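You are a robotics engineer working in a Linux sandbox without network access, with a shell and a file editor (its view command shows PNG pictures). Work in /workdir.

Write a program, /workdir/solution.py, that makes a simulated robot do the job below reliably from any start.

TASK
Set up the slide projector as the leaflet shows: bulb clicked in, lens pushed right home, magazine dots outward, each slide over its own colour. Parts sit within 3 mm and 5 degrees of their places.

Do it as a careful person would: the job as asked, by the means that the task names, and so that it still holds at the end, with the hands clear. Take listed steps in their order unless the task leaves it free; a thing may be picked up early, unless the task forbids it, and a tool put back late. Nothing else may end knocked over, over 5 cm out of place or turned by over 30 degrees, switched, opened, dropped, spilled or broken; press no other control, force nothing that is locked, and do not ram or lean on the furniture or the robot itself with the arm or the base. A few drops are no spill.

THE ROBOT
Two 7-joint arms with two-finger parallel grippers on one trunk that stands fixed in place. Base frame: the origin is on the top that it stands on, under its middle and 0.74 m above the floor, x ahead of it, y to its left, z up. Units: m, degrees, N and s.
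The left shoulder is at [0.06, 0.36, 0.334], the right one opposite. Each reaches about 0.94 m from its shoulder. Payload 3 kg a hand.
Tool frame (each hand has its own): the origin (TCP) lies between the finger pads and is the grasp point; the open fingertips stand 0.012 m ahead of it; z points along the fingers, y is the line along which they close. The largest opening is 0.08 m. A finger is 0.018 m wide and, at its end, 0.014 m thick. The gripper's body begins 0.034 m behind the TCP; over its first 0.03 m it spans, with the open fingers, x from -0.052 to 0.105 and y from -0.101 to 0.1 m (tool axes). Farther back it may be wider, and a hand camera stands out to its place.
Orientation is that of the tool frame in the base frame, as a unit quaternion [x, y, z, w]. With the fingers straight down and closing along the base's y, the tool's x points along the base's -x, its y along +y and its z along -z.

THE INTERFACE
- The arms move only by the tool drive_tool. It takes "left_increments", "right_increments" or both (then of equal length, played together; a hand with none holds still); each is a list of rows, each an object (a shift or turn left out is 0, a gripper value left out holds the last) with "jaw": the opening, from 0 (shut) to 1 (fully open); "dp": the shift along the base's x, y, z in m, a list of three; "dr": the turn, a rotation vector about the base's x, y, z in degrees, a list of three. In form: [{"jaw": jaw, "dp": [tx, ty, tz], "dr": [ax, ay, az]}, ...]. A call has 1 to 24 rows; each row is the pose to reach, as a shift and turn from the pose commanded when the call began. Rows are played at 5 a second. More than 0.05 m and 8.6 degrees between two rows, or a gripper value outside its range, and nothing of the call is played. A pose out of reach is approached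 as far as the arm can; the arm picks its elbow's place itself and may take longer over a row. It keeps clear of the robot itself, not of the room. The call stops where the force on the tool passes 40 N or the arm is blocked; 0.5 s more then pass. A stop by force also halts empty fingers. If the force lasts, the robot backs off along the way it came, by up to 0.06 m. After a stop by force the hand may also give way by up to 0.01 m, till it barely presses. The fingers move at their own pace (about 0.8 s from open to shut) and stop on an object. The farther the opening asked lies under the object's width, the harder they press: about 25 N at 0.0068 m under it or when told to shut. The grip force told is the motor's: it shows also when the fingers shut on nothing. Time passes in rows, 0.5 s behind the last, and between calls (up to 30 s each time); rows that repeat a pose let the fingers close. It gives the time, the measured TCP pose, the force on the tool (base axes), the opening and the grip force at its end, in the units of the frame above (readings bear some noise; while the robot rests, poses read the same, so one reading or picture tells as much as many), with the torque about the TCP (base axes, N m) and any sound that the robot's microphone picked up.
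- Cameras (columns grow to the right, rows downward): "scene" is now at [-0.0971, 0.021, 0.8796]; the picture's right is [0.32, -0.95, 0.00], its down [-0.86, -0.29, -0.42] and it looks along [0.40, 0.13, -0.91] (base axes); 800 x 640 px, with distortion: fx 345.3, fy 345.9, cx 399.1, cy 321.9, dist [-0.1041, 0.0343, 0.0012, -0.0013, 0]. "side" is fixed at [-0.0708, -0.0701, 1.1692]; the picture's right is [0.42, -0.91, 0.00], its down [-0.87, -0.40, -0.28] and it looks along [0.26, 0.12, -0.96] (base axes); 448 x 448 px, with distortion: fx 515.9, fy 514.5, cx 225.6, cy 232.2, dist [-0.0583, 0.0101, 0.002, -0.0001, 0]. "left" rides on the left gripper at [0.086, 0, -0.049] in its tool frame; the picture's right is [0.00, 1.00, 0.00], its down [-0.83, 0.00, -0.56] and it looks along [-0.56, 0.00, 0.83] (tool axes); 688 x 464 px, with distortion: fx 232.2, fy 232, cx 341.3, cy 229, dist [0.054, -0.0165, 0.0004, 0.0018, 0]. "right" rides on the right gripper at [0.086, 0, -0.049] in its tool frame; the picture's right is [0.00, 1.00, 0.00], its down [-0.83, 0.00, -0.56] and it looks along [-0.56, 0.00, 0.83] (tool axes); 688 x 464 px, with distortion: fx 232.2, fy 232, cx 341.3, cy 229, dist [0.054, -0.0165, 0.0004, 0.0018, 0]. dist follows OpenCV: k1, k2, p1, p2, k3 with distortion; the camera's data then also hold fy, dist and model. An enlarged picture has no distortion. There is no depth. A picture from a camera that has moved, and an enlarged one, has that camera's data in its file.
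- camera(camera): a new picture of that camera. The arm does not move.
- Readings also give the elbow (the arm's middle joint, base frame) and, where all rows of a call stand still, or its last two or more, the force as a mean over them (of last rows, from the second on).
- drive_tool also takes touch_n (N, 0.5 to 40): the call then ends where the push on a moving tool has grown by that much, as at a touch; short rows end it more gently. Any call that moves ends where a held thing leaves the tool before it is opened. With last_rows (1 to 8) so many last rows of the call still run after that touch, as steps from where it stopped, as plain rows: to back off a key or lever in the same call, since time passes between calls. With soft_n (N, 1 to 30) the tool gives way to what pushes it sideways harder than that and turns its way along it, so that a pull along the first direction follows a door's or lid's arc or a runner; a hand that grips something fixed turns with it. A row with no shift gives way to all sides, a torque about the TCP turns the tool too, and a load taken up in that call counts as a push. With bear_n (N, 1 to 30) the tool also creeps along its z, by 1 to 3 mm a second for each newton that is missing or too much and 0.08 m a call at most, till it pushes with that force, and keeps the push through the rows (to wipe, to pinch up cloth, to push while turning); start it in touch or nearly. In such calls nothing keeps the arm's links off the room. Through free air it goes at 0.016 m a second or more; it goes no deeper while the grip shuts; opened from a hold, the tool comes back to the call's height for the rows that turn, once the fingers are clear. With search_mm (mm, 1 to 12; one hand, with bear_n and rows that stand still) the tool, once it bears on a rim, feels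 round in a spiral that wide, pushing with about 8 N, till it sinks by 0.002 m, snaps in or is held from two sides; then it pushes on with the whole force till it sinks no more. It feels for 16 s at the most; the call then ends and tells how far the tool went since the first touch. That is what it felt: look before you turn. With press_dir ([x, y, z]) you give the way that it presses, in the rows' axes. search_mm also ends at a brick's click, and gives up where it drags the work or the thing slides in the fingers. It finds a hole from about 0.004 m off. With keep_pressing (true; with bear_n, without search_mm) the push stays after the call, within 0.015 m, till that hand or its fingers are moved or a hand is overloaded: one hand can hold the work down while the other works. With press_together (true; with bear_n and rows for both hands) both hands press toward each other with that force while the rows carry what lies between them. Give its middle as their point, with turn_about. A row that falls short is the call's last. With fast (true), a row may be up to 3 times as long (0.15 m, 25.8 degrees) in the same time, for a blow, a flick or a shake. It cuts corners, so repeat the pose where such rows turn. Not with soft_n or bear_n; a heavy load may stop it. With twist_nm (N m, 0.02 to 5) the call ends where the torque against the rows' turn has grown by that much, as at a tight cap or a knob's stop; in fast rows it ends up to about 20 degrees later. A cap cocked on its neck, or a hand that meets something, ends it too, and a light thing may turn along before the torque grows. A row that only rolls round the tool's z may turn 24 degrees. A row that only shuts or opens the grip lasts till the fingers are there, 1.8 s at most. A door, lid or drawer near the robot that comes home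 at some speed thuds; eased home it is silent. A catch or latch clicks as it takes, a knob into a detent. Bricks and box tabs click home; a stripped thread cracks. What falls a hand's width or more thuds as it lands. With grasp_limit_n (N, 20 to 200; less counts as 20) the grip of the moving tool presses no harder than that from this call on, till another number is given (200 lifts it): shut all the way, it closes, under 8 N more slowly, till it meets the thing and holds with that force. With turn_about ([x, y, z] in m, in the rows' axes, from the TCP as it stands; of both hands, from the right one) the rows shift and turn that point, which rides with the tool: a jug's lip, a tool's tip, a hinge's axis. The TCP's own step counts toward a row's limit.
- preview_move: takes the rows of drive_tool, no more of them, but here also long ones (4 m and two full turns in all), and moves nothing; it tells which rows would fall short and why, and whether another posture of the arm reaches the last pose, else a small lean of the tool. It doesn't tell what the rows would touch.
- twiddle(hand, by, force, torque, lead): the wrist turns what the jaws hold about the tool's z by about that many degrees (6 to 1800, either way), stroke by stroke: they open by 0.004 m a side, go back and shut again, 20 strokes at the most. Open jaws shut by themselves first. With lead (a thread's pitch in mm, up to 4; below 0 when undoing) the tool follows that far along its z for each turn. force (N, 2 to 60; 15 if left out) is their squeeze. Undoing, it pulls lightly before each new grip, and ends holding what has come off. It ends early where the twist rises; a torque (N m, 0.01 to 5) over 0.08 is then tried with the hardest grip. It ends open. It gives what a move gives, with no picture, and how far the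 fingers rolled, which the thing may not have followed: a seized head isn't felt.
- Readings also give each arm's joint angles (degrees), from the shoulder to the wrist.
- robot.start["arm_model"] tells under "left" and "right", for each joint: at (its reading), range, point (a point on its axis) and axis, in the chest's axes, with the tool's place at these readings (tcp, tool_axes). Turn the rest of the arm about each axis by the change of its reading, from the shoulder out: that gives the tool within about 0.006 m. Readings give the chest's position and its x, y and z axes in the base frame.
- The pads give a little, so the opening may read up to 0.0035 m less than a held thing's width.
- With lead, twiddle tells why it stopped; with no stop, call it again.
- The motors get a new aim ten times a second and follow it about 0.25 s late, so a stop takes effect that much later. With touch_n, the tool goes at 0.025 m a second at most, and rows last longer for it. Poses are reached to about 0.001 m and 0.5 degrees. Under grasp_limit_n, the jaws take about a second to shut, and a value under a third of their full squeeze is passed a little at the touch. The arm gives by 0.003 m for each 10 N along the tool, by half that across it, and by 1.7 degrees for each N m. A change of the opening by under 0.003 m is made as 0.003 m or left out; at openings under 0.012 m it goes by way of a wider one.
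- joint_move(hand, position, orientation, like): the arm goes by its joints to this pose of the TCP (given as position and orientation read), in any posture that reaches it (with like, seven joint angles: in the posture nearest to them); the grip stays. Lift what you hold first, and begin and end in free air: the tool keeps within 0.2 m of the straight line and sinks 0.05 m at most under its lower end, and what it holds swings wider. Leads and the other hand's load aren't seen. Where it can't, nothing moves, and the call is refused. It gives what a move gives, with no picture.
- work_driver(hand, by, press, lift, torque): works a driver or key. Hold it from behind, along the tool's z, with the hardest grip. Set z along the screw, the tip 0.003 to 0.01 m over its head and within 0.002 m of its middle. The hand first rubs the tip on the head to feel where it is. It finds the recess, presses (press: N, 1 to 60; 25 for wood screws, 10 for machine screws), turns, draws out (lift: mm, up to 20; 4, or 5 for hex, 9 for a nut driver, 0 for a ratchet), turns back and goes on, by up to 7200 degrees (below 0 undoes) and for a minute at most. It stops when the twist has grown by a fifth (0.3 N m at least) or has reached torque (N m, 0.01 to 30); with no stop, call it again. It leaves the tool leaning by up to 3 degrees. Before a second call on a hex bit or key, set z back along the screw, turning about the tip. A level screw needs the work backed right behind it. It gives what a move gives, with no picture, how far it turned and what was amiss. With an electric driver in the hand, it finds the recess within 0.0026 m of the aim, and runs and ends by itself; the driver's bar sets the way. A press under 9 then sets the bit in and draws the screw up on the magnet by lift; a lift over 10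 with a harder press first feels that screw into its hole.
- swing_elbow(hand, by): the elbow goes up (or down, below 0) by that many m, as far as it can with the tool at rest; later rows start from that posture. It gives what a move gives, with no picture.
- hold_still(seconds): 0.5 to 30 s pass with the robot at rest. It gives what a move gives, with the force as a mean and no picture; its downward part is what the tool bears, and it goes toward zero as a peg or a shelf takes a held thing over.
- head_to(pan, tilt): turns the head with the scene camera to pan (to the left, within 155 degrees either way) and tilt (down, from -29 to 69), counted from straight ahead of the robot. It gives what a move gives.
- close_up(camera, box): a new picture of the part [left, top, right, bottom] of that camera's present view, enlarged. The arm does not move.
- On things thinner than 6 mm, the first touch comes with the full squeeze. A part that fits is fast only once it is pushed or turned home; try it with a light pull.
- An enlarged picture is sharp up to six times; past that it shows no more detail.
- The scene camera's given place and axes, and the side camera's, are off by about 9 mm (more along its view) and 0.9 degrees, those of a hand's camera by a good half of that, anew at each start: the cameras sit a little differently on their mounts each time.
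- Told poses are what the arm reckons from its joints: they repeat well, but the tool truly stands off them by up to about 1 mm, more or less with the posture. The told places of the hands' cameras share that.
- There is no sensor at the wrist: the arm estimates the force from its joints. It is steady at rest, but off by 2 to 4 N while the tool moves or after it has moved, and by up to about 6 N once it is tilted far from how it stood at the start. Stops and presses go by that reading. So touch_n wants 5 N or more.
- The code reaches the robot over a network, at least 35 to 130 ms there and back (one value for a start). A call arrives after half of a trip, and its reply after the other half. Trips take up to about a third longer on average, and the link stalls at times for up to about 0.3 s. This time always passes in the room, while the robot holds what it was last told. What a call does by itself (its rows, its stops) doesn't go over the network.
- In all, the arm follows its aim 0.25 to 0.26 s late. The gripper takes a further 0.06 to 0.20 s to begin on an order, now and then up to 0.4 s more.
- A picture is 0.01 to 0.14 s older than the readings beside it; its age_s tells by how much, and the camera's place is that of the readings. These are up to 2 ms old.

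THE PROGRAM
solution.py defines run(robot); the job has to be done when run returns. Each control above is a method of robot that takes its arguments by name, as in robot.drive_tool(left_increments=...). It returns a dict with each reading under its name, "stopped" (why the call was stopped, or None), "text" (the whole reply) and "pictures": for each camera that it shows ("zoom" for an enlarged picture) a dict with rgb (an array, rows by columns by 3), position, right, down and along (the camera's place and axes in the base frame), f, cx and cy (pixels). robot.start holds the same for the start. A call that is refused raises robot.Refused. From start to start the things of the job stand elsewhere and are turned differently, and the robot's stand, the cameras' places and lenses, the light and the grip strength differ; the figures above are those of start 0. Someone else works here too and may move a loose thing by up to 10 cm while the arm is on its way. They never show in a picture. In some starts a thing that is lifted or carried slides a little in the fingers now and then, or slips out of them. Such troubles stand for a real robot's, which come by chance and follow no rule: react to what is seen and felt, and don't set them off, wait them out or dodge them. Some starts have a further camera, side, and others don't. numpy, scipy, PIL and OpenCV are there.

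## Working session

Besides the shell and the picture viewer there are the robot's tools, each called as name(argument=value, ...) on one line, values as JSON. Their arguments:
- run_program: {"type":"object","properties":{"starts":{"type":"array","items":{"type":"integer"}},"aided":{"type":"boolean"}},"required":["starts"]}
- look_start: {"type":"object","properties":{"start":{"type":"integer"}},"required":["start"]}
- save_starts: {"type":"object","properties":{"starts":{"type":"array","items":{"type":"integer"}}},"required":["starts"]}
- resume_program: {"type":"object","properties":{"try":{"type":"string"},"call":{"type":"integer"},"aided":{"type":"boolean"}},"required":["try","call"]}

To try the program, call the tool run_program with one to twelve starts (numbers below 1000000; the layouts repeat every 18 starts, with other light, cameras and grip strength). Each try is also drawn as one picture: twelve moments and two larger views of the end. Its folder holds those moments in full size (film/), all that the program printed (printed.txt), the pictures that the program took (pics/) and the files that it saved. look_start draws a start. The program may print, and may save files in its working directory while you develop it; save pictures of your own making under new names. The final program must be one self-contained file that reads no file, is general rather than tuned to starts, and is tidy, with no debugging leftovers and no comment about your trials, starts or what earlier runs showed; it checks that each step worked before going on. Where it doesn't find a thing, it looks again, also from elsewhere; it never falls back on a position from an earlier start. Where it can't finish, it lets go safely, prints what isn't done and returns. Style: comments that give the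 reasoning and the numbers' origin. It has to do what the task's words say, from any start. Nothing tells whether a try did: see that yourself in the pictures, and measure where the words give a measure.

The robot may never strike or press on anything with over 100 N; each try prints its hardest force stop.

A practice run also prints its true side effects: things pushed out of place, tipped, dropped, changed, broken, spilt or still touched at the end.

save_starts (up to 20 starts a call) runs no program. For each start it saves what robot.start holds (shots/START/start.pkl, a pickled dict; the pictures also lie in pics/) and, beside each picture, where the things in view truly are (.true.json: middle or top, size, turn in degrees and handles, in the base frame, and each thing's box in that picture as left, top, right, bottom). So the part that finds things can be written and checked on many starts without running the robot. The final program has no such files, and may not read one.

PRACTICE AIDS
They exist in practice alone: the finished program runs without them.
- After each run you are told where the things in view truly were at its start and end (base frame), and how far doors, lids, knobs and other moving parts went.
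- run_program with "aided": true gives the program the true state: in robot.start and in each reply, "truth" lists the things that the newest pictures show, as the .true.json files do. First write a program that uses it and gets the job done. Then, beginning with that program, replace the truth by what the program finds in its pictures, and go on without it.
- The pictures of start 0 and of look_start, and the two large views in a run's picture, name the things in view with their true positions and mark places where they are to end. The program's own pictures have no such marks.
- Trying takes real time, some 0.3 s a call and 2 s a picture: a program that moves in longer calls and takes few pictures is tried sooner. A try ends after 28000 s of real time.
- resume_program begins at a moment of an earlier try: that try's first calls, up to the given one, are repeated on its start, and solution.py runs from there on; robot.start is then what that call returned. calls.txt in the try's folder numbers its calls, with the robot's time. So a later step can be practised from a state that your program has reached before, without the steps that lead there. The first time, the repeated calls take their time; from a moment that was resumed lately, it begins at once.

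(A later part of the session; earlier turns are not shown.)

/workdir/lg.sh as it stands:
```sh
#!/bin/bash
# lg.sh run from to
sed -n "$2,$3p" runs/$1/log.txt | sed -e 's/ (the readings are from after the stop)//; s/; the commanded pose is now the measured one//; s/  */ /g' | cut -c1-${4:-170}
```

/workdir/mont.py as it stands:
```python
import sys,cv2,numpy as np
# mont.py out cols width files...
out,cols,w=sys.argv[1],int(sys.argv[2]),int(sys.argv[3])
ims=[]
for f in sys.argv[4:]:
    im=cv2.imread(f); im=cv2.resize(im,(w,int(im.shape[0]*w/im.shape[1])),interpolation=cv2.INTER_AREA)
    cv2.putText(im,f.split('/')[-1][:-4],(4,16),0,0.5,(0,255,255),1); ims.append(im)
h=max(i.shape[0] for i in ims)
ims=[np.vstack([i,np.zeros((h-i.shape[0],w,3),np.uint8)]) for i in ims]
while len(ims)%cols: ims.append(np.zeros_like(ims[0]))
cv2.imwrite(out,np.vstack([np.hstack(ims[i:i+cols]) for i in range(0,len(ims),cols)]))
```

```bash
cd /workdir; cat src/plan.py
```

```text
# ---------------------------------------------------------------- choosing hands, grips and postures
Visit = namedtuple("Visit", "cost poses angles choice")  # the tool's way, the posture to begin in, what was chosen
NOWHERE = Visit(np.inf, None, None, None)
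PARK = np.array([20, -35, -62, 135, -25, 65, -40.0])  # out to the side, where the arm hides little of the table
HOVER = 0.075  # from this far back, the hand's camera has a part in the middle of its picture
HANDOVER_COST, RELAY_COST = 6.0, 11.0  # for a change of grip: from hand to hand, or by way of the table


def sampled(poses, step=0.012):
    return [poses[0]] + [between(a, b, s) for a, b in zip(poses, poses[1:])
                         for s in np.linspace(0, 1, int(apart(a, b)[0] / step) + 2)[1:]]


class Planner:
    """Knows where the things are, and finds ways for the hands among them."""

    def __init__(self, rig):
        self.rig = rig
        self.kit, self.steps = make_kit()
        self.walls = room_boxes((0, -0.6), (0.645, 0.6))  # about a small table, until the true one has been seen
        self.unseen = []  # boxes that stand for things not yet found
        self.racks = {}  # for each slide or glass, the stretch of rack that it was found in
        self.bare = np.zeros((0, 2))  # points of the table with nothing near them
        self.failures = []  # (hand, tool pose) where something didn't work

    def frame(self, part):
        if part.holder is None:
            return SAME
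        return self.rig.tool(part.holder) if part.holder in OTHER else self.where(part.holder)

    def where(self, part):
        return self.frame(part) @ part.T

    def note(self, part, T, holder):
        """The part is now at T, with this holder."""
        part.holder = holder
        part.T = squared(inv(self.frame(part)) @ T)
        if part.edge_on():
            # The pads keep a plate in their own plane.
            across, down = np.sign(part.T[1, 0]) * Y, unit(part.T[:3, 2] * [1, 0, 1])
            part.T = pose(part.T[:3, 3] * [1, 0, 1], np.column_stack([across, np.cross(down, across), down]))

    def known(self):
        """The things whose place is known."""
        def located(part):
            return part.T is not None and (not isinstance(part.holder, Part) or located(part.holder))
        return [part for part in self.kit.values() if located(part)]

    def load(self, hand):
        return [part for part in self.steps if part.holder == hand]

    def hull(self, hand):
        """The hand's boxes with those of its load."""
        return hand_boxes(self.rig.width(hand)) + [b for part in self.load(hand) for b in placed(part.T, part.boxes)]

    def boxes(self, without=()):
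        standing = [part for part in self.known() if part.holder not in OTHER and part not in without]
        return (self.walls + self.unseen + list(self.racks.values())
                + [b for part in standing for b in placed(self.where(part), part.boxes)])

    def space(self, hand, without=(), other_angles=PARK):
        return Space(hand, self.boxes(without), other_angles, self.hull(OTHER[hand]))

    def best_visit(self, space, ways, hull, limit=np.inf):
        """The cheapest of these ways (cost, tool poses, choice) that the hand has room for."""
        if not ways:
            return NOWHERE
        clear = []
        gaps, lows = space.tool_gap(np.array([poses[-1] for _, poses, _ in ways]), hull)
        for (cost, poses, choice), gap, low in zip(ways, gaps, lows):
            if gap > 0.001 and low > 0.0005 and cost < limit:
                gap = space.tool_gap(np.array(sampled(poses)), hull)[0].min()
                for hand, T in self.failures:
                    distance, angle = apart(T, poses[-1])
                    cost += 4 * (hand == space.hand and distance < 0.015) * max(1 - angle / 40, 0)
                clear.append((cost + narrowness(gap, 0.001, 0.012), poses, choice))
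        cost, index, angles = space.best_posture([way[:2] for way in clear], hull, self.rig.angles(space.hand), limit)
        return NOWHERE if index is None else Visit(cost, clear[index][1], angles, clear[index][2])

    def pick_visit(self, space, part, T, grip, limit=np.inf):
        """How a hand takes the part if it lies at T; the choice is (the tool in the part's frame, the opening)."""
        ways = [(0.0, [tool @ shift(z=-HOVER), tool], roll @ grip.T)
                for roll in part.rolls for tool in [T @ roll @ grip.T] if tool[2, 2] < -0.3]
        best = NOWHERE
        for play, cost in ((0.016, 0.0), (0.007, 1.5)) if ways else ():
            opening = min(grip.width + play, 0.08)
            visit = self.best_visit(space, ways, hand_boxes(opening), min(limit, best.cost) - cost)
            if visit.poses:
                best = visit._replace(cost=visit.cost + cost, choice=(visit.choice, opening))
        return best

    def entry_poses(self, part, landing, held):
        """The tool's way into the seat, for a part held at this pose."""
        last = part.seat @ landing @ inv(held)
        return [self.where(part.home) @ mm(*offset) @ last for offset in [*part.entry, O]]

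    def seat_visit(self, hand, part, held, width, limit=np.inf):
        """How this hand puts the part in; the choice is the landing."""
        ways = []
        for cost, landing in part.landings:
            poses = self.entry_poses(part, landing, held)
            # A camera that ends up lower than the seat can't look into it.
            below = (self.where(part.home) @ part.seat)[2, 3] > apply(poses[-1], HAND_EYE)[2]
            ways.append((cost + 2.5 * below, poses, landing))
        return self.best_visit(self.space(hand, [part]), ways, hand_boxes(width + part.play), limit)

    @staticmethod
    def second_grips(part, held, width, grip):
        """Where a second hand has room for this grip beside the first: (cost, the tool in the part's frame)."""
        tools = np.array([held @ roll @ grip.T for roll in part.rolls])
        tools = tools[tools[:, 2, 2] < 0.45]  # the wrists need room too, so the hands come from well apart
        if not len(tools):
            return []
        boxes, halves = stacked(hand_boxes(min(grip.width + 0.012, 0.08)))
        first = stacked(hand_boxes(width + 0.008))
        gaps = np.min([box_gap(tools[:, None] @ shift(z=-back) @ boxes, halves, *first) for back in (0, 0.02, 0.05)], 0)
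        return [(narrowness(gap, 0.003, 0.012) + 2 * max(T[2, 2], 0), inv(held) @ T) for gap, T in zip(gaps, tools) if gap > 0.003]

    def onward(self, hand, part, grip, changes, known, limit=np.inf):
        """What it costs to get the part from this grip into its seat, with so many changes of grip at most."""
        key = hand, id(grip)
        if key not in known:
            known[key] = self.seat_visit(hand, part, inv(grip.T), grip.width).cost if part.seats_with(grip) else np.inf
        best = known[key]
        if changes and not isinstance(part, Plate):
            return min(best, RELAY_COST)
        for second in part.grips if changes else ():
            cost = HANDOVER_COST + second.cost
            if cost < min(best, limit):
                if (id(grip), id(second)) not in known:
                    room = self.second_grips(part, inv(grip.T), grip.width, second)
                    known[id(grip), id(second)] = min([c for c, _ in room], default=np.inf)
                cost += known[id(grip), id(second)]
            if cost < min(best, limit):
                best = min(best, cost + self.onward(OTHER[hand], part, second, changes - 1, known, min(best, limit) - cost))
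        return best

    def odd_grips(self, space, part):
        """Spare grips on a round part, moved at random to where there is more room.

        They may be askew by 10 degrees, since the closing fingers turn the part straight.
        """
        T, rng, found = self.where(part), np.random.default_rng(len(self.failures)), []
        for grip in part.spare if len(part.rolls) > 1 else ():
            hull = hand_boxes(min(grip.width + 0.007, 0.08))
            holds = np.array([roll @ grip.T for roll in part.rolls])
            gaps = np.minimum(*space.tool_gap(T @ holds, hull))
            for hold in holds[np.argsort(-gaps)[:2]] if gaps.max() > -0.008 else ():
                errors = rng.uniform(-1, 1, (60, 6)) * [0.002, 0, 0.002, *np.radians([6, 6, 10])]
                tries = hold @ np.array([twist(error) for error in errors])
                gaps = np.minimum(*space.tool_gap(T @ tries, hull))
                found.append((gaps.max(), Grip(tries[np.argmax(gaps)], grip.width, grip.cost + 1)))
        return [grip for gap, grip in sorted(found, key=lambda entry: -entry[0])[:24] if gap > 0.001]

    def plan_pick(self, part, without=(), aside=False):
        """The cheapest way to take a part, to put it in or just aside: (cost, hand, grip, visit)."""
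        best, known, picks = (np.inf, None, None, None), {}, {}
        spaces = {hand: self.space(hand, [part, *without]) for hand in OTHER}
        rounds = [(0, part.grips), (0, part.spare), (1, part.grips), (1, part.spare), (2, part.grips), (2, part.spare), (1, None)]
        for changes, some in rounds:
            if some is None:
                some = self.odd_grips(spaces["left"], part) if best[0] > RELAY_COST + 7 else []
            for grip, hand in itertools.product(sorted(some, key=lambda grip: grip.cost), OTHER):
                # No seat costs less than one, and that much is always to come.
                rest = 1 + changes * HANDOVER_COST if isinstance(part, Plate) else (
                    RELAY_COST if changes else 1 if some is part.grips else np.inf)
                least = grip.cost + (0 if aside else rest)
                if least + 0.5 >= best[0]:
                    continue
                room = best[0] - least
                if (hand, id(grip)) not in picks:
                    picks[hand, id(grip)] = self.pick_visit(spaces[hand], part, self.where(part), grip, room)
                visit = picks[hand, id(grip)]
                cost = grip.cost + visit.cost
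                if visit.cost < room:
                    cost += 0 if aside else self.onward(hand, part, grip, changes, known, best[0] - cost)
                    if cost < best[0]:
                        best = (cost, hand, grip, visit)
        return best

    @staticmethod
    def resting(part):
        """How a held part is best put down: with the hand above it and clear of the table, tilted only if need be."""
        options = []
        for (k, stance), same, tilt in itertools.product(enumerate(part.stances), (*part.rolls, *part.alike), (0, 15, -15, 30, -30)):
            tool = stance @ same @ inv(part.T) @ turn("y", tilt)
            tool = shift(z=-corners(placed(tool @ part.T @ inv(same), part.boxes))[:, 2].min()) @ tool
            low = corners(placed(tool, hand_boxes(part.grip.width))).min(0)[2]
            options.append((tool[2, 2] + k / 2 + abs(tilt) / 10 + 10 * (low < 0.001), tool @ part.T))
        return min(options, key=lambda option: option[0])[1]

    def plan_rest(self, part):
        """Where the hand puts its load down so that it can be taken anew; the choice is the part's pose there."""
        hand, upright = part.holder, self.resting(part)
        takers = sorted(((grip.cost + self.seat_visit(taker, part, inv(grip.T), grip.width).cost, taker, grip)
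                         for taker in OTHER for grip in part.grips), key=lambda entry: entry[0])
        spaces = {taker: self.space(taker, [part]) for taker in OTHER}
        rng, best, count = np.random.default_rng(len(self.failures)), NOWHERE, 0
        boxes, halves = stacked(part.boxes)
        for place in rng.permutation(self.bare)[:300]:
            T = shift(*place) @ turn("z", rng.uniform(0, 360)) @ upright
            if box_gap((T @ boxes)[None], halves, *spaces[hand].room)[0] < 0.04:
                continue
            tool = T @ inv(part.T)
            visit = self.best_visit(spaces[hand], [(0.0, [shift(z=0.06) @ tool, tool], T)],
                                    hand_boxes(min(part.grip.width + 0.01, 0.08)), min(best.cost, 8))
            if visit.poses:
                rest, count = 30, count + 1  # any place is better than none
                for cost, taker, grip in takers:
                    limit = min(rest, best.cost - visit.cost) - cost
                    rest = min(rest, cost + self.pick_visit(spaces[taker], part, T, grip, limit).cost) if limit > 0.5 else rest
                best = min(best, visit._replace(cost=visit.cost + rest), key=lambda visit: visit.cost)
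                if best.cost < takers[0][0] + 2 + count / 5:
                    break
        return best

    def plan_handover(self, part):
        """Where the two hands meet: (cost, the taker's grip, the giver's visit, the taker's visit)."""
        giver, taker = part.holder, OTHER[part.holder]
        options, known = [], {}
        for changes in range(2):
            for grip in part.grips if not options else ():
                room = self.second_grips(part, part.T, part.grip.width, grip)
                rest = grip.cost + self.onward(taker, part, grip, changes, known) if room else np.inf
                options += [(cost + rest, grip, T) for cost, T in room if rest < np.inf]
        best = (np.inf, None, None, None)
        for cost, grip, T in sorted(options, key=lambda option: option[0])[:30]:
            if cost + 3 > best[0]:
                break
            # The hands come from their own sides, and mostly from above, to a place in front of the robot.
            second = part.T @ T
            across = unit(Z - second[:3, 2])
            ahead = unit(np.cross(across, Z + second[:3, 2] + 0.01 * X))
            meeting = inv(pose(part.T[:3, 3], np.column_stack([ahead, across, np.cross(ahead, across)])))
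            ways = []
            for place, heading, pitch in itertools.product(((0.33, 0, 0.24), (0.4, 0, 0.33)), (0, 35, -35), (20, -15, -50)):
                tool = pose(place) @ turn("z", heading) @ turn("y", pitch) @ turn("x" if giver == "left" else "y", 180) @ meeting
                ways.append((strain(postures(taker, tool @ second, 10)).min(initial=np.inf), [tool], None))
            give = self.best_visit(self.space(giver), ways, self.hull(giver), best[0] - cost)
            if give.poses:
                tool, opening = give.poses[0] @ second, min(grip.width + 0.012, 0.08)
                take = self.best_visit(self.space(taker, (), give.angles), [(0.0, [tool @ shift(z=-HOVER), tool], (T, opening))],
                                       hand_boxes(opening))
                if cost + give.cost + take.cost / 2 < best[0]:
                    best = (cost + give.cost + take.cost / 2, grip, give, take)
        return best
```

```bash
cd /workdir; grep -H "end False" runs/029*/log.txt runs/030*/log.txt | sed 's/  */ /g; s/found 0.00 share 0.00 moved \[[^]]*\] \[[^]]*\]//; s/runs.//' | cut -c1-140; grep -h " end True" runs/029*/log.txt runs/030*/log.txt | awk '{print $5}' | sort -n | uniq -c | tr '\n' ';'; echo; n=$(grep -n "Setback: the left arm would" runs/030_start17/log.txt | head -1 | cut -d: -f1); ./lg.sh 030_start17 $((n+1)) $((n+400)) 150 | grep -v "check_home\|overview\|survey t\|recover t" | sed -n 1,150p
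```

```text
029_start11/log.txt: f020_condenser end False at 2.4 max 0.29  vs truth [-0.4 0.1 -0.1]
029_start2/log.txt: f096_red_slide end False at -1.8 max 1.53  vs truth [-1.4 0.8 1.1]
029_start8/log.txt: f086_green_slide end False at -1.6 max 0.82  vs truth [-0.1 1.7 -0.5]
029_start9/log.txt: f078_green_slide end False at 1.4 max 0.80  vs truth [ 0. -1.2 5.1]
030_start13/log.txt: f147_white_slide end False at -4.0 max 0.61  vs truth [ 3.8 -0.3 1.1]
030_start15/log.txt: f083_blue_slide end False at 2.0 max 0.97  vs truth [-0.1 -0.7 4.5]
030_start16/log.txt: f098_yellow_slide end False at -1.8 max 2.16  vs truth [-1.1 -0.6 -0.8]
030_start16/log.txt: f107_green_slide end False at 2.6 max 0.45  vs truth [ 0.2 -0.3 8.8]
      1 -5.0;      1 -1.4;      4 -1.2;      6 -1.0;      7 -0.8;      4 -0.6;      5 -0.4;     10 -0.2;     13 -0.0;      3 0.2;      2 0.4;      5 0.6;      2 0.8;      1 1.2;      1 2.0;      1 2.2;
 > unlike [ 11. 14. 8. 0. -16. -0. 12.]
 > unlike [ 3. -6. 12. -10. -2. -6. -12.]
 > joint_move 132.2 stopped (left hand): the force on the tool passed its limit at 40 N
 > unlike [ 34. 16. 4. -3. -31. 13. 22.]
 > unlike [-74. 28. -9. -5. 75. 30. -52.]
 f008_condenser confirm found 0.24 share 0.59 moved [-4.3 -2.2 -0.1] [-0. 0.1 3. ] vs truth [ 13.8 -13.7 -0.2]
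 f009_condenser climb5 w0.254 found 0.41 share 0.83 moved [-1.2 -0.3 0.1] [ -0. -0. -174.] vs truth [-0.5 1.8 0.1]
 f010_condenser climb12 w0.146 found 0.77 share 1.00 moved [-3.8 18.6 17.3] [ 80. -29.5 -0. ] vs truth [ 3.1 10. 4.3]
 survey -> leaflet [599 -52 0]; projector [301 10 0] d1; cover [502 287 0] d1; magazine [ 461 -397 0] d1; lens [ 367 -179 24] d2; red slide [ 223 -319
== install bulb t 145 real 147
 plan_pick -> bulb 16.6 right grip w57 c3.0 visit 2.6 [ 29. 37. 52. 131. -52. 24. 0.]
 f011_bulb refine found 0.76 share 1.00 moved [ 1.6 -1.8 0.3] [ 0. -0. 2.] vs truth [ 0.9 -0.7 0.2]
 grasp -> width 56.0
 f012_bulb check_hold found 0.66 share 0.86 moved [-0.5 0.1 0.5] [-0.3 -0.1 -0.2] vs truth [ 0.5 -0.3 0.1]
 set_down bulb t 176 real 160
 > drive_tool 193.4 stopped in row 7 (right hand): TOUCH
 f013_bulb refine found 0.77 share 1.00 moved [0.8 0.3 0.2] [-0.1 0.1 0.4] vs truth [-0.2 0.3 0.2]
 plan_pick -> bulb 7.03 right grip w28 c3.7 visit 1.7 [-23. 36. 15. 115. -38. 81. -14.]
 f014_bulb refine found 0.68 share 1.00 moved [ 0.4 -0.8 0.3] [-0.2 0.4 0.1] vs truth [ 0.2 -0.5 0.5]
 grasp -> width 27.0
 f015_bulb check_hold found 0.83 share 0.83 moved [-0.1 -0. -0.5] [ 0. -0. -0.] vs truth [ 0.1 -0. 0.1]
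 put_in bulb visit 1.3 [ 18. 19. 17. 123. 19. 70. -151.] t 215 real 191
 f016_bulb check_hold found 0.77 share 0.83 moved [ 0.4 0. -0.9] [-0.1 -0.8 0.1] vs truth [0.9 0.2 0.3]
 f018_bulb check_hold found 0.73 share 0.83 moved [ 0.4 0. -0.9] [-0.1 -0.9 0. ] vs truth [ 1. -0.4 -0.3]
 > drive_tool 234.2 stopped in row 7 (right hand): TOUCH
 > drive_tool 236.5 heard: snap
 > drive_tool 236.5 stopped in row 9 (right hand): TOUCH
 push_home -> True off [-0.2 0.3 0.5] force [-0.5, 0.0, 1.6]
 f021_bulb put_in found 0.71 share 0.82 moved [ 1.8 -0.2 1.6] [ 0. -0.5 0. ] vs truth [ 2.2 -0.2 0. ]
== install condenser t 241 real 215
 inspect condenser t 241 real 215
 f022_condenser refine found 0.49 share 1.00 moved [-0.1 0.7 -0.9] [2.3 1.6 4. ] vs truth [ 3.1 10.7 3.4]
 f023_condenser climb5 w0.093 found 0.61 share 0.81 moved [-11.4 -8.2 0.2] [-0. 0. 43.1] vs truth [-0.6 0.8 0.2]
 f024_condenser climb12 w0.024 found 0.33 share 1.00 moved [ 3.4 2.3 18.5] [-11.7 75.5 2.9] vs truth [3.3 7. 5.5]
 f025_condenser refine found 0.88 share 0.68 moved [0.5 0.3 0.1] [ 0.1 0. -0.2] vs truth [-0.2 1. 0.3]
 plan_pick -> condenser 2.89 right grip w52 c0.0 visit 1.2 [57. 36. 11. 99. -9. 46. -1.]
 f026_condenser refine found 0.85 share 0.67 moved [ 0.1 -1.3 -0.2] [-0.1 -0. 0. ] vs truth [-0.1 -0.2 0.2]
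 grasp -> width 51.5
 f027_condenser check_hold found 0.77 share 0.86 moved [ 0.1 -0. -0.1] [-0.2 0.2 0.1] vs truth [ 0.3 -0.7 0.6]
 put_in condenser visit 2.0 [ 36. -3. 12. 150. 1. 33. -128.] t 283 real 242
 f028_condenser check_hold found 0.81 share 0.81 moved [-0.3 -0. 0.1] [-0.2 0.5 0.1] vs truth [-0.2 -0.3 0.3]
 f030_condenser check_hold found 0.85 share 0.81 moved [-0.3 -0. 0. ] [-0.2 0.4 0. ] vs truth [0.3 0.4 0.4]
 > drive_tool 304.0 stopped in row 8 (right hand): TOUCH
 push_home -> True off [-0.1 -0.3 0.2] force [0.9, 0.4, 1.1]
 f033_condenser put_in found 0.79 share 0.81 moved [ 0. 0.2 -0. ] [-0.1 -0.9 -0.1] vs truth [ 1.1 -0.5 -0.3]
== install heat filter t 308 real 267
 plan_pick -> heat filter 2.67 right grip w52 c0.0 visit 1.2 [ 54. 30. 13. 111. -10. 41. -181.]
 f034_heat_filter refine found 0.87 share 0.66 moved [0.3 0.5 0.2] [-0.1 0. -0.9] vs truth [ 0.4 0.7 -0. ]
 grasp -> width 51.5
 f035_heat_filter check_hold found 0.80 share 0.88 moved [-0.7 -0. -0.5] [-0.1 0.3 -0.2] vs truth [-0.1 0.5 -0.4]
 put_in heat filter visit 1.8 [ 36. -6. 16. 153. 3. 33. -125.] t 324 real 274
 f036_heat_filter check_hold found 0.80 share 0.88 moved [-1. -0. -0.5] [-0.1 0.5 -0.2] vs truth [-0. -0.3 -0. ]
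 f038_heat_filter check_hold found 0.75 share 0.88 moved [-0.8 -0. -0.5] [-0.1 0.2 -0.2] vs truth [ 0.6 -0.3 0.2]
 > drive_tool 340.6 stopped in row 9 (right hand): TOUCH
 push_home -> True off [-0.8 0.1 -0.5] force [0.3, 0.8, 1.2]
 f041_heat_filter put_in found 0.82 share 0.86 moved [ 0.4 -0.1 0.3] [ 0. -0.4 0.4] vs truth [0.1 0.5 0.4]
== install cover t 345 real 294
 plan_pick -> cover 2.75 right grip w14 c0.0 visit 1.6 [ 52. 56. 6. 56. -6. 68. -152.]
 f042_cover refine found 0.72 share 1.00 moved [ 0.9 0.4 -0.9] [0.1 0.1 0.1] vs truth [ 0.6 -0.1 -0.8]
 grasp -> width 13.8
 f043_cover check_hold found 0.71 share 0.77 moved [-0.4 -0.1 -0.7] [-0.3 0.3 -0.1] vs truth [ 0.5 0.4 -1. ]
 put_in cover visit 1.5 [ 69. -12. -21. 147. -6. 44. -123.] t 363 real 302
 f044_cover check_hold found 0.73 share 0.76 moved [-0.4 -0. 5.6] [-0. 0.2 -0.1] vs truth [ 0.3 0.1 -1.4]
 f046_cover check_hold found 0.74 share 0.76 moved [-0. -0. 0.] [-0. 0. 0.] vs truth [ 0.3 0. -0.6]
 > drive_tool 383.6 stopped in row 6 (right hand): TOUCH
 push_home -> True off [ 0.6 -0.7 1.9] force [1.3, 1.6, -1.2]
 f049_cover put_in found 0.70 share 0.88 moved [-1.3 0.2 -1.5] [-0.5 -0.2 -0.1] vs truth [-0.2 -0.6 -1.6]
== install lens t 388 real 320
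 inspect lens t 388 real 320
 f050_lens refine found 0.74 share 1.00 moved [ 2.2 2.2 -0.3] [ 6.4 -0.5 3.7] vs truth [0.5 1. 0.9]
 plan_pick -> lens 2.97 left grip w46 c0.1 visit 0.8 [ 55. 48. 8. 79. -5. 73. -32.]
 f051_lens refine found 0.77 share 1.00 moved [-0.4 -0.5 -0.3] [-0.3 0. 0.2] vs truth [0.1 0.5 0.6]
 > drive_tool 411.7 stopped in row 13 (left hand): TOUCH
Setback: the left hand didn't get there: stopped in row 13 (left hand): the force on the tool changed by as much as was asked; the commanded pose now 
 survey -> leaflet [599 -52 0]; projector [301 9 0] d1; magazine [ 461 -397 0] d1; lens [ 369 -178 24] d1; red slide [ 223 -319 29] d2; blue slide [ 2
== install lens t 422 real 341
 inspect lens t 422 real 341
 f052_lens refine found 0.69 share 1.00 moved [-0.9 -0.1 0.9] [-0.3 0. -0.5] vs truth [-0.8 0.4 1.5]
 plan_pick -> lens 5.3 right grip w46 c0.0 visit 3.2 [ 15. 2. 11. 156. 9. 33. -68.]
 f053_lens refine found 0.70 share 1.00 moved [ 1. -1.1 -0.7] [ 0.5 -0. 0.1] vs truth [ 0.2 -0.7 0.8]
 > drive_tool 444.0 stopped in row 12 (right hand): TOUCH
Setback: the right hand didn't get there: stopped in row 12 (right hand): the force on the tool changed by as much as was asked; the commanded pose no
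 survey -> leaflet [599 -52 0]; projector [301 9 0] d1; magazine [ 461 -397 0] d1; lens [ 369 -179 24] d1; red slide [ 223 -319 29] d2; blue slide [ 2
== install lens t 452 real 361
 inspect lens t 452 real 361
 f054_lens refine found 0.70 share 1.00 moved [-1. 1. 0.4] [-0.1 0. -0.1] vs truth [-0.8 0.3 1.1]
 plan_pick -> lens 5.89 left grip w46 c0.0 visit 2.6 [ 25. 41. 40. 106. -36. 46. -191.]
 f055_lens refine found 0.73 share 1.00 moved [ 0.9 -0.8 -0.2] [ 0.2 -0. 0.4] vs truth [ 0.1 -0.5 0.9]
 f056_white_slide refine found 0.85 share 0.61 moved [ 0.5 -0. 0.4] [0.1 0.1 0.6] vs truth [ 0.2 -0.7 0.3]
 grasp -> width 45.0
 > drive_tool 486.3 stopped in row 7 (left hand): the held thing left the tool
Setback: the left hand didn't get there: stopped in row 7 (left hand): the held thing left the tool.
 f057_lens climb5 w0.092 found 0.71 share 1.00 moved [-0.7 3.3 -0.6] [-8.3 3.7 14.9] vs truth [-1. -0.4 0.4]
 f058_lens climb12 w0.087 found 0.69 share 1.00 moved [ 0.5 2.7 -2.7] [-8.7 3.1 14.2] vs truth [ 0.1 -1.1 -1.7]
 survey -> leaflet [599 -52 0]; projector [301 9 0] d1; magazine [ 461 -397 0] d1; lens [ 364 -184 22] d1; red slide [ 223 -319 29] d2; blue slide [ 2
== install lens t 497 real 388
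 inspect lens t 497 real 388
 f059_lens refine found 0.60 share 1.00 moved [ 0.3 -0.1 1. ] [-1.4 0.1 0.3] vs truth [-0.7 -0.6 1.4]
 plan_pick -> lens 5.8 left grip w46 c0.1 visit 3.4 [ 43. 51. 18. 77. 2. 74. -44.]
 f060_lens refine found 0.71 share 1.00 moved [ 0.9 0.9 -0.6] [1.3 0.1 0.8] vs truth [0.2 0.3 0.8]
 > drive_tool 530.1 stopped in row 11 (left hand): TOUCH
Setback: the left hand didn't get there: stopped in row 11 (left hand): the force on the tool changed by as much as was asked; the commanded pose now 
 survey -> leaflet [599 -52 0]; projector [301 9 0] d1; magazine [ 461 -397 0] d1; lens [ 365 -184 23] d1; red slide [ 223 -319 29] d2; blue slide [ 2
== install lens t 541 real 412
 inspect lens t 541 real 412
 f061_lens refine found 0.67 share 1.00 moved [-0.7 -0.3 0.9] [ 1. -0.2 -0.8] vs truth [-0.5 -0. 1.6]
 plan_pick -> lens 6.3 left grip w46 c0.0 visit 3.0 [ 17. 42. 45. 111. -38. 38. -191.]
 f062_lens refine found 0.74 share 1.00 moved [ 0.7 -0.8 -0.5] [0.2 0. 0.2] vs truth [ 0.2 -0.8 1.1]
 grasp -> width 44.7
 f063_lens check_hold found 0.78 share 1.00 moved [-0.4 -0.1 0.1] [ 0.1 -0.1 -0.4] vs truth [ 0.1 -0.4 1. ]
 put_in lens visit 4.2 [ 62. 1. 15. 150. -6. 41. 77.] t 575 real 428
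 f064_lens check_hold found 0.76 share 1.00 moved [-0.4 -0.1 0.1] [ 0.1 -0. -0.4] vs truth [-0.4 0.3 0.2]
 f066_lens check_hold found 0.76 share 1.00 moved [-0.4 -0.1 0.1] [ 0.1 -0.1 -0.4] vs truth [-0.4 -0.3 0.7]
 > drive_tool 601.6 stopped in row 7 (left hand): TOUCH
 push_home -> True off [ 1.5 -0.1 -0.1] force [-2.6, 0.0, -1.0]
 f069_lens put_in found 0.75 share 0.78 moved [-1.3 0.3 -0.6] [-0.1 -1.6 0.4] vs truth [-1.1 -0.3 0.7]
== install magazine t 606 real 450
 f070_magazine refine found 0.72 share 1.00 moved [ 1.3 -1.1 -0.2] [ 0.2 -0.1 0.2] vs truth [-0.1 -0.7 -0.5]
 read_dots -> magazine None
 f071_magazine refine found 0.74 share 1.00 moved [0.3 0.6 0.5] [-0.2 0. 0.2] vs truth [ 0.3 -0.1 0.1]
 read_dots -> magazine red white blue yellow green
 plan_pick -> magazine 6.16 right grip w58 c0.0 visit 2.3 [ 9. 1. -14. 161. 0. 18. 4.]
 f072_magazine refine found 0.74 share 1.00 moved [-0.8 -0.3 -0.1] [ 0.1 0.1 -0.1] vs truth [-0.5 -0.3 0. ]
 grasp -> width 58.0
 > drive_tool 653.2 stopped in row 8 (right hand): the held thing left the tool
Setback: the right hand didn't get there: stopped in row 8 (right hand): the held thing left the tool.
 f073_magazine climb5 w0.139 found 0.62 share 1.00 moved [ 1.7 -1.3 -0.3] [-0.1 0.2 0.3] vs truth [-1.8 1. -0.3]
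 f074_magazine climb12 w0.124 found 0.59 share 1.00 moved [ 0.9 -1.2 0.5] [-0.9 0.8 -0.2] vs truth [-2.6 1.1 0.5]
 survey -> leaflet [599 -52 0]; projector [299 9 0] d1; magazine [ 454 -395 0] d2; red slide [ 223 -319 29] d2; blue slide [ 203 -349 29] d2; yellow s
== install magazine t 658 real 488
 inspect magazine t 658 real 488
 f075_magazine refine found 0.78 share 1.00 moved [ 1. -0.3 0.7] [ 0.5 -0.4 -0.1] vs truth [-0.8 0.7 0.4]
 f076_magazine refine found 0.77 share 1.00 moved [ 0.9 -0.9 -0.3] [-0.8 0.2 0.4] vs truth [ 0.1 -0.2 0.1]
 read_dots -> magazine red white blue yellow green
 plan_pick -> magazine 6.37 right grip w58 c0.0 visit 2.5 [ -3. -0. -2. 162. -1. 18. 5.]
 f077_magazine refine found 0.77 share 1.00 moved [-1.1 0.6 -0.3] [ 0.4 0.3 -0.4] vs truth [-1. 0.4 -0.2]
 grasp -> width 58.0
 > drive_tool 708.0 stopped in row 5 (right hand): the held thing left the tool
Setback: the right hand didn't get there: stopped in row 5 (right hand): the held thing left the tool.
 f078_magazine climb5 w0.137 found 0.62 share 1.00 moved [ 2.5 -0.6 -0.3] [-0.1 0.2 -0.4] vs truth [-1. 0.3 -0.3]
 f079_magazine climb12 w0.127 found 0.59 share 1.00 moved [ 4.9 -2.4 -4.1] [-0.5 0.3 -0.3] vs truth [ 1.4 -1.5 -4.1]
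 survey -> leaflet [599 -52 0]; projector [299 9 0] d1; magazine [ 454 -395 0] d1; red slide [ 223 -319 29] d2; blue slide [ 203 -349 29] d2; yellow s
== install magazine t 714 real 526
 inspect magazine t 714 real 526
 f080_magazine refine found 0.78 share 1.00 moved [ 0.9 -0.3 0.6] [ 0.4 -0.3 -0. ] vs truth [-0.1 -0. 0.3]
 f081_magazine refine found 0.78 share 1.00 moved [ 1.1 -0.5 -0.1] [-0.7 0.1 0.5] vs truth [ 1. -0.6 0.2]
 read_dots -> magazine red white blue yellow green
 plan_pick -> magazine 6.39 right grip w58 c0.0 visit 2.5 [ -3. -0. -2. 163. -1. 18. 5.]
 f082_magazine refine found 0.77 share 1.00 moved [-1.2 0.3 -0. ] [ 0.5 0.3 -0.4] vs truth [-0.2 -0.3 0.1]
 grasp -> width 58.0
```

```bash
cd /workdir; ./lg.sh 030_start17 1 45 200; cd runs/030_start17; python3 ../../mont.py ../../v/a.png 3 520 f051_lens.jpg f053_lens.jpg f055_lens.jpg f060_lens.jpg f062_lens.jpg o050.jpg o051.jpg 2>&1 | tail -1; ls | grep "^o"; sed -n 1,3p calls.txt; grep -n joint_move calls.txt | sed -n 20,32p | cut -c1-250
```

```text
 calibrate -> left True [ 91.6 4.3 -48.2]
 calibrate -> right True [ 83.1 2.2 -47.6]
 recover t 10 real 6
 survey t 11 real 6
 overview -> True
 look_out condenser t 11 real 46
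 f001_condenser climb5 w0.023 found 0.30 share 1.00 moved [ 6. 1.1 -0.2] [-0. 0. -7.9] vs truth [-0.2 8.4 -0.2]
 look_out condenser t 30 real 53
 look_out condenser t 33 real 56
 look_out condenser t 36 real 60
 look_out condenser t 42 real 63
 look_out condenser t 46 real 65
 look_out condenser t 50 real 68
 look_out condenser t 54 real 72
 f002_condenser climb5 w0.028 found 0.83 share 0.17 moved [ 113.2 -426.2 -0.2] [ -0.1 0. 159.8] vs truth [-1.3 1.3 -0.2]
 look_out condenser t 58 real 76
 look_out condenser t 66 real 81
 look_out condenser t 66 real 81
 look_out condenser t 75 real 86
 f003_condenser climb5 w0.028 found 0.38 share 1.00 moved [-2.6 -0.2 -0.2] [ -0. -0. -15.] vs truth [ 19.1 -11.9 -0.2]
Setback: the condenser isn't to be seen.
 recover t 81 real 90
 survey t 81 real 90
 overview -> True
 look_out condenser t 86 real 99
 f004_condenser climb5 w0.020 found 0.37 share 1.00 moved [-3.3 0.5 -0. ] [ 0.1 -0. -7.2] vs truth [ 16.8 -11.2 -0. ]
 look_out condenser t 94 real 103
 f005_condenser climb5 w0.041 found 0.30 share 1.00 moved [ 2.3 -0.1 0. ] [ 0. -0. -0.] vs truth [0.4 5.7 0. ]
 look_out condenser t 98 real 106
 f006_condenser climb5 w0.023 found 0.43 share 1.00 moved [-1.6 0.2 -0. ] [ 0. -0.1 -5.3] vs truth [ 18.1 -11.4 -0. ]
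 survey -> leaflet [599 -52 0] d1; projector [299 9 0] d1; cover [502 287 0] d1; magazine [ 461 -397 0] d1; lens [ 367 -179 24] d2; red slide [ 223 -319 29] d2; blue slide [ 203 -349 29] d2; yellow sl
== install bulb t 101 real 109
 inspect projector t 101 real 109
 f007_projector refine found 0.67 share 1.00 moved [ 2. 1.1 -0.2] [-0.1 -0.2 0.2] vs truth [ 1. 0.7 -0. ]
 plan_pick -> bulb 14.4 left grip w28 c3.7 visit 9.0 [ 33. -52. 113. 160. 35. 64. -54.]
Setback: the left arm would come too near the robot.
 recover t 121 real 121
 survey t 122 real 121
 > unlike [ 11. 14. 8. 0. -16. -0. 12.]
 > unlike [ 3. -6. 12. -10. -2. -6. -12.]
 > joint_move 132.2 stopped (left hand): the force on the tool passed its limit at 40 N
 > unlike [ 34. 16. 4. -3. -31. 13. 22.]
 > unlike [-74. 28. -9. -5. 75. 30. -52.]
 overview -> True
 f008_condenser confirm found 0.24 share 0.59 moved [-4.3 -2.2 -0.1] [-0. 0.1 3. ] vs truth [ 13.8 -13.7 -0.2]
AttributeError: 'NoneType' object has no attribute 'shape'
o000.jpg
o000.pkl
o003.jpg
o003.pkl
o007.jpg
o007.pkl
o051.jpg
o051.pkl
o053.jpg
o053.pkl
o056.jpg
o056.pkl
o060.jpg
o060.pkl
o072.jpg
o072.pkl
o077.jpg
o077.pkl
o123.jpg
o123.pkl
1 2.0 s joint_move
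2 3.7 s joint_move
3 5.4 s joint_move
51:51 79.4 s joint_move
54:54 83.0 s joint_move
55:55 84.8 s joint_move
61:61 93.3 s joint_move
64:64 96.6 s joint_move
67:67 99.4 s joint_move
70:70 103.8 s joint_move
74:74 111.6 s joint_move
75:75 114.3 s joint_move
76:76 117.0 s joint_move
77:77 119.6 s joint_move
78:78 120.9 s joint_move
81:81 126.9 s joint_move
```

```bash
cd /workdir; cat src/room.py
```

```text
# ---------------------------------------------------------------- what may collide
def box(x0, x1, y0, y1, z0, z1):
    """A box from its limits in mm, as (pose, half sizes in m)."""
    low, high = np.array([x0, y0, z0]) / 1000, np.array([x1, y1, z1]) / 1000
    return pose((low + high) / 2), np.abs(high - low) / 2


def placed(T, boxes):
    return [(T @ B, half) for B, half in boxes]


def stacked(boxes):
    return np.array([B for B, _ in boxes]), np.array([half for _, half in boxes])


def chain(*balls):
    """Balls (x, y, z, radius in mm) strung 35 mm apart at most along the given ones."""
    balls = np.array(balls, float)
    out = [balls[:1]]
    for a, b in zip(balls, balls[1:]):
        n = int(np.ceil(np.linalg.norm(b[:3] - a[:3]) / 35))
        out.append(a + np.arange(1, n + 1)[:, None] / n * (b - a))
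    return np.vstack(out) / 1000


# The arm's hull, link by link in the frames of link_frames, measured in pictures of the arm.
LINK_BALLS = [chain((0, 0, -170, 58), (0, -25, -85, 60), (0, -72, 0, 60), (0, -5, 0, 58)),
              chain((0, 0, 72, 60), (0, -85, 25, 60), (0, -170, 0, 58)),
              chain((0, 0, -115, 58), (10, 10, -60, 60), (82, 55, 0, 58), (82, 0, 0, 56)),
              chain((0, 0, 55, 58), (-72, 60, 10, 60), (-82, 110, 0, 58)),
              chain((0, 0, -245, 58), (0, 12, -195, 58), (0, 72, -130, 36), (0, 88, -60, 36), (0, 76, 0, 54)),
              chain((0, 0, 5, 54), (88, 28, 0, 54), (88, -15, 0, 48)),
              chain((0, 0, 72, 47))]
BALLS = np.vstack(LINK_BALLS)
BALL_LINK = np.concatenate([np.full(len(b), i) for i, b in enumerate(LINK_BALLS)])
# What stands still of the robot: the arms' feet, and the head's pole with its plate.
FRAME_BALLS = np.vstack([chain((0, 0, 0, 72), (0, 0, 50, 66), (0, 0, 141, 56)) + np.append(foot, 0) for foot in FOOT.values()]
                        + [chain((0, 0, 15, 58)), chain((-12, 0, 100, 28), (-150, 0, 950, 34))])
FOOT_BOXES = [box(-154, 0, -66, 66, 0, 14), box(-130, 10, -64, 64, 0, 75), box(-110, 0, -48, 48, 0, 110)] + [
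    part for side in (1, -1) for part in placed(turn("z", side * 11), [box(-125, 20, 0, side * 93.5, 0, 14),
                                                                        box(0, 32, 0, side * 82, 0, 14)])]
FRAME_BOXES = [part for foot in FOOT.values() for part in placed(pose(foot), FOOT_BOXES)] + [box(-130, 72, -30, 30, 40, 105)]
# The arms' own control keeps a hand, but not its fingers, out of a column about each foot, as preview_move tells.
# The hand's body and rear block have to stay 12 mm farther out than its camera. The columns are set 5 mm too
# slim here, since narrow ways are avoided anyway and the control itself is asked before each approach.
KEEP_OUT = np.vstack([chain((65, 354, 30, 82), (65, 354, 190, 82)), chain((65, -360, 30, 88), (65, -360, 190, 88))])
# Body, rear block, camera, its bracket and the wrist's handle, in the tool frame.
HAND_BOXES = [box(-22, 22, -102, 102, -112, -34), box(-53, -22, -46, 46, -86, -44), box(72, 106, -15, 15, -82, -41),
              box(22, 80, -8, 8, -102, -64), box(-30, 30, -95, 95, -148, -112)]


def room_boxes(near, far):
    """The room about a table with these corners: the wall 55 mm behind it, and the neighbours' tables and things."""
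    return [box(far[0] * 1000 + 45, 2000, -2000, 2000, -500, 2000), box(-1000, 1000, far[1] * 1000 + 250, 2000, -500, 220),
            box(-1000, 1000, near[1] * 1000 - 250, -2000, -500, 220)]


def hand_boxes(width):
    """The hand with its fingers at this opening (m); a finger's shank bends outward behind the pad."""
    w = width * 500
    return HAND_BOXES + [box(-x, x, s * (w + y0), s * (w + y1), z0, z1) for s in (1, -1) for x, y0, y1, z0, z1
                         in ((9, 0, 14.4, -6, 12), (9.5, 8, 21, -15, -6), (10.5, 10, 27, -34, -15))]


def arm_balls(frames):
    """Centres of the hull's balls, (n, balls, 3)."""
    F = frames[:, BALL_LINK]
    return np.einsum("nbij,bj->nbi", F[..., :3, :3], BALLS[:, :3]) + F[..., :3, 3]


def ball_gap(centres, radii, others):
    """Least gap between moving balls (n, b, 3) and balls (x, y, z, r), which are fixed or move too."""
    others = np.broadcast_to(others, (len(centres),) + others.shape[-2:])
    d2 = ((centres ** 2).sum(-1)[:, :, None] + (others[..., :3] ** 2).sum(-1)[:, None]
          - 2 * centres @ others[..., :3].transpose(0, 2, 1))
    return (np.sqrt(np.maximum(d2, 0)) - radii[:, None] - others[:, None, :, 3]).min((1, 2))


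def ball_box_gap(centres, radii, frames, halves):
    """Least gap between balls (n or 1, b, 3) and boxes (n or 1, k, 4, 4)."""
    local = (centres[:, None] - frames[:, :, None, :3, 3]) @ frames[:, :, :3, :3]
    out = np.abs(local) - halves[:, None]
    depth = np.minimum(np.maximum(np.maximum(out[..., 0], out[..., 1]), out[..., 2]), 0)
    out = np.maximum(out, 0)
    return (np.sqrt(np.einsum("nkbi,nkbi->nkb", out, out)) + depth - radii).min((1, 2))


def box_gap(moving, moving_halves, fixed, fixed_halves, enough=0.06):
    """Least gap between moving boxes (n, k, 4, 4) and fixed ones, by separating axes, told up to `enough`."""
    offset = np.einsum("mji,nkmj->nkmi", fixed[:, :3, :3], moving[:, :, None, :3, 3] - fixed[:, :3, 3])
    rough = (np.linalg.norm(np.maximum(np.abs(offset) - fixed_halves, 0), axis=-1)
             - np.linalg.norm(moving_halves, axis=1)[:, None])
    n, k, m = np.nonzero(rough < enough)
    gap = np.full(len(moving), enough)
    if len(n):
        t, a, b = offset[n, k, m], fixed_halves[m], moving_halves[k]
        C = fixed[m, :3, :3].transpose(0, 2, 1) @ moving[n, k, :3, :3]
        A = np.abs(C)
        best = np.maximum((np.abs(t) - a - np.einsum("pij,pj->pi", A, b)).max(1),
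                          (np.abs(np.einsum("pi,pij->pj", t, C)) - b - np.einsum("pi,pij->pj", a, A)).max(1))
        i1, i2 = [1, 2, 0], [2, 0, 1]
        across = (np.abs(t[:, i2, None] * C[:, i1] - t[:, i1, None] * C[:, i2])
                  - a[:, i1, None] * A[:, i2] - a[:, i2, None] * A[:, i1]
                  - b[:, None, i1] * A[:, :, i2] - b[:, None, i2] * A[:, :, i1])
        length = np.sqrt(np.maximum(1 - C ** 2, 1e-9))
        best = np.maximum(best, np.where(length > 0.1, across / length, -1).max((1, 2)))
        np.minimum.at(gap, n, best)
    return gap


def corners(boxes):
    """The eight corners of each box, in one list."""
    return np.vstack([apply(T, SIGNS * half) for T, half in boxes])


class Space:
    """The room, the robot's frame and the resting arm, as one moving arm meets them."""

    def __init__(self, hand, boxes, other_angles, other_boxes):
        self.hand = hand
        self.room = stacked(FRAME_BOXES + list(boxes))
        frames = link_frames(OTHER[hand], other_angles)
        self.fixed = np.vstack([FRAME_BALLS, np.column_stack([arm_balls(frames)[0], BALLS[:, 3]])])
        self.other_tool = stacked(placed(frames[0, 7], other_boxes))

    def tool_gap(self, tools, hull):
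        """Gap to the room's things, and height over the table, of the hand's boxes at tool poses (n, 4, 4)."""
        boxes, halves = stacked(hull)
        boxes = tools[:, None] @ boxes
        low = (boxes[..., 2, 3] - (np.abs(boxes[..., 2, :3]) * halves).sum(-1)).min(1)
        gap = np.minimum(box_gap(boxes, halves, *self.room),
                         ball_box_gap(FRAME_BALLS[None, :, :3], FRAME_BALLS[:, 3], boxes, halves))
        for some, more in ((np.s_[:2], 0.012), (np.s_[2:len(HAND_BOXES)], 0)):
            gap = np.minimum(gap, ball_box_gap(KEEP_OUT[None, :, :3], KEEP_OUT[:, 3] + more, boxes[:, some], halves[some]))
        return gap, low

    def link_gaps(self, angles, hull):
        """Gap of the links to the room, and of the arm and hand to the robot's two arms."""
        frames = link_frames(self.hand, angles)
        centres, radii = arm_balls(frames), BALLS[:, 3]
        boxes, halves = stacked(hull)
        boxes = frames[:, 7, None] @ boxes
        far, inner, fore = BALL_LINK >= 2, BALL_LINK <= 3, BALL_LINK == 4
        outer = np.arange(len(BALLS)) >= np.argmax(fore) + 3  # the forearm's root always lies near the upper arm
        room = np.minimum(ball_box_gap(centres[:, far], radii[far], self.room[0][None], self.room[1]),
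                          (centres[:, far, 2] - radii[far]).min(1))
        own = np.concatenate([centres, np.broadcast_to(radii[:, None], centres.shape[:2] + (1,))], -1)
        other = self.fixed[len(FRAME_BALLS):]
        robot = np.min([ball_gap(centres[:, far], radii[far], self.fixed),
                        ball_gap(centres[:, outer], radii[outer], own[:, BALL_LINK <= 1]),
                        ball_box_gap(centres[:, far], radii[far], self.other_tool[0][None], self.other_tool[1]),
                        ball_box_gap(other[None, :, :3], other[:, 3], boxes, halves),
                        ball_box_gap(centres[:, inner], radii[inner], boxes, halves),
                        # The hand's corner may come near the forearm beside it; the joints' ranges allow for that.
                        ball_box_gap(centres[:, fore], radii[fore], boxes, halves) + 0.015], 0)
        return room, robot

    def gaps(self, angles, hull):
        """For each posture the least gap to the room and to the robot."""
        room, robot = self.link_gaps(angles, hull)
        tools = link_frames(self.hand, angles)[:, 7]
        boxes, halves = stacked(hull)
        return np.array([np.min([room, *self.tool_gap(tools, hull)], 0),
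                         np.minimum(robot, box_gap(tools[:, None] @ boxes, halves, *self.other_tool))])

    def best_posture(self, ways, hull, near=None, limit=np.inf):
        """The cheapest of several ways for the tool, and the posture to begin it in: (cost, index, angles).

        A way is (cost, tool poses). A posture costs for its twist, for joints near their limits and for narrow
        gaps, all along the way. The index is None if no way costs less than the limit.
        """
        found = []
        for index, (cost, poses) in enumerate(ways):
            start = postures(self.hand, poses[-1]) if cost < limit else []
            if not len(start):
                continue
            line = [start[np.argsort(strain(start))[:40:2]]]
            for T in poses[-2::-1]:
                ahead = follow(self.hand, line[-1], T)
                line = [q[np.isfinite(ahead[:, 0])] for q in line + [ahead]]
                if not len(line[0]):
                    break
            line = np.stack(line[::-1], 1)
            costs = cost + strain(line).max(1) + (np.abs(np.diff(line, axis=1)).max((1, 2), initial=0) / 50) ** 2
            if near is not None:
                costs += np.abs(line[:, 0] - near).max(1) / 150
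            found += [(c, index, q) for c, q in zip(costs, line) if c < limit]
        found.sort(key=lambda entry: entry[0])
        best = (limit, None, None)
        for first in range(0, min(len(found), 240), 12):
            batch = [entry for entry in found[first:first + 12] if entry[0] < best[0]]
            if not batch:
                break
            gaps = np.array(self.link_gaps(np.vstack([line[[0, -1]] for _, _, line in batch]), hull))
            for (cost, index, line), (room, robot) in zip(batch, gaps.reshape(2, -1, 2).min(2).T):
                cost += narrowness(room, 0.012, 0.05) + narrowness(robot, 0.013, 0.045)
                if cost < best[0]:
                    best = (cost, index, line[0])
        return best

    def route(self, start, goal, hull):
        """Corners of a way in joint space that keeps clear (less so only near an end that isn't), or None."""
        ends = np.array([start, goal])
        end_gaps = self.gaps(ends, hull)

        def free(a, b):
            line = a + np.linspace(0, 1, int(np.abs(b - a).max() / 3) + 2)[:, None] * (b - a)
            # From each end's own gap, the demand grows by half a millimetre for each degree travelled.
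            away = np.abs(line[:, None] - ends).max(-1) * 0.0005
            need = np.minimum((end_gaps[:, None] - 0.002 + away).min(-1), [[0.03], [0.02]])
            return all((self.gaps(line[i], hull) >= need[:, i]).all() for i in (np.s_[::-5], np.s_[:]))

        def shortened(way):
            kept, i = [], 0
            while i < len(way) - 1:
                i = next(j for j in range(len(way) - 1, i, -1) if j == i + 1 or free(way[i], way[j]))
                kept.append(way[i])
            return kept

        if free(start, goal):
            return [goal]
        # Grow a tree from each end. Their first branches go straight up, which mostly does it.
        trees = [([start], [-1]), ([goal], [-1])]
        for nodes, parents in trees:
            for _ in range(3):
                above = follow(self.hand, nodes[-1], shift(z=0.06) @ tool_pose(self.hand, nodes[-1]))[0]
                if ((above > LOW + 3) & (above < HIGH - 3)).all() and free(nodes[-1], above):
                    parents.append(len(nodes) - 1)
                    nodes.append(above)
        pairs = sorted(itertools.product(range(len(trees[0][0])), range(len(trees[1][0]))), key=sum)[1:]
        rng = np.random.default_rng(0)
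        for attempt in range(800):
            if not pairs:
                side = attempt % 2
                (nodes, parents), (far_nodes, _) = trees[side], trees[1 - side]
                centre = start + rng.random() * (goal - start)
                aim = centre + rng.random() * (EASY - centre) + rng.normal(size=7) * (15 + attempt * 0.1)
                aim = np.clip(aim, LOW + 6, HIGH - 6)
                i = int(np.argmin(np.linalg.norm(np.array(nodes) - aim, axis=1)))
                new = nodes[i] + (aim - nodes[i]) * min(1, rng.uniform(15, 60) / np.abs(aim - nodes[i]).max())
                if not free(nodes[i], new):
                    continue
                nodes.append(new)
                parents.append(i)
                j = int(np.argmin(np.linalg.norm(np.array(far_nodes) - new, axis=1)))
                pairs = [(j, len(nodes) - 1) if side else (len(nodes) - 1, j)]
            pair = pairs.pop(0)
            if free(trees[0][0][pair[0]], trees[1][0][pair[1]]):
                halves = []
                for (nodes, parents), i in zip(trees, pair):
                    halves.append([nodes[i]])
                    while parents[i] >= 0:
                        i = parents[i]
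                        halves[-1].append(nodes[i])
                return shortened(halves[0][::-1] + halves[1])
        return None


EASY = np.array([0, -15, 0, 125, 0, 70, -45.0])  # elbow up, wrist straight, the last joint in mid range


def strain(angles):
    """What a posture costs: its twist from the easy one, and joints within 25 degrees of a limit."""
    margin = np.minimum(angles - LOW, HIGH - angles) - [0, 15, 0, 4, 0, 0, 0]  # it won't fold back tighter than this
    cost = (((angles - EASY) / [110, 120, 70, 200, 70, 150, 300]) ** 2 + (np.maximum(25 - margin, 0) / 13) ** 2).sum(-1)
    return np.where(margin.min(-1) < 3, np.inf, cost)


def narrowness(gap, least, ample):
    """What a gap costs: nothing if it is ample, 3 if it is the least that will do."""
    return np.inf if gap < least else 3 * (max(ample - gap, 0) / (ample - least)) ** 2
```

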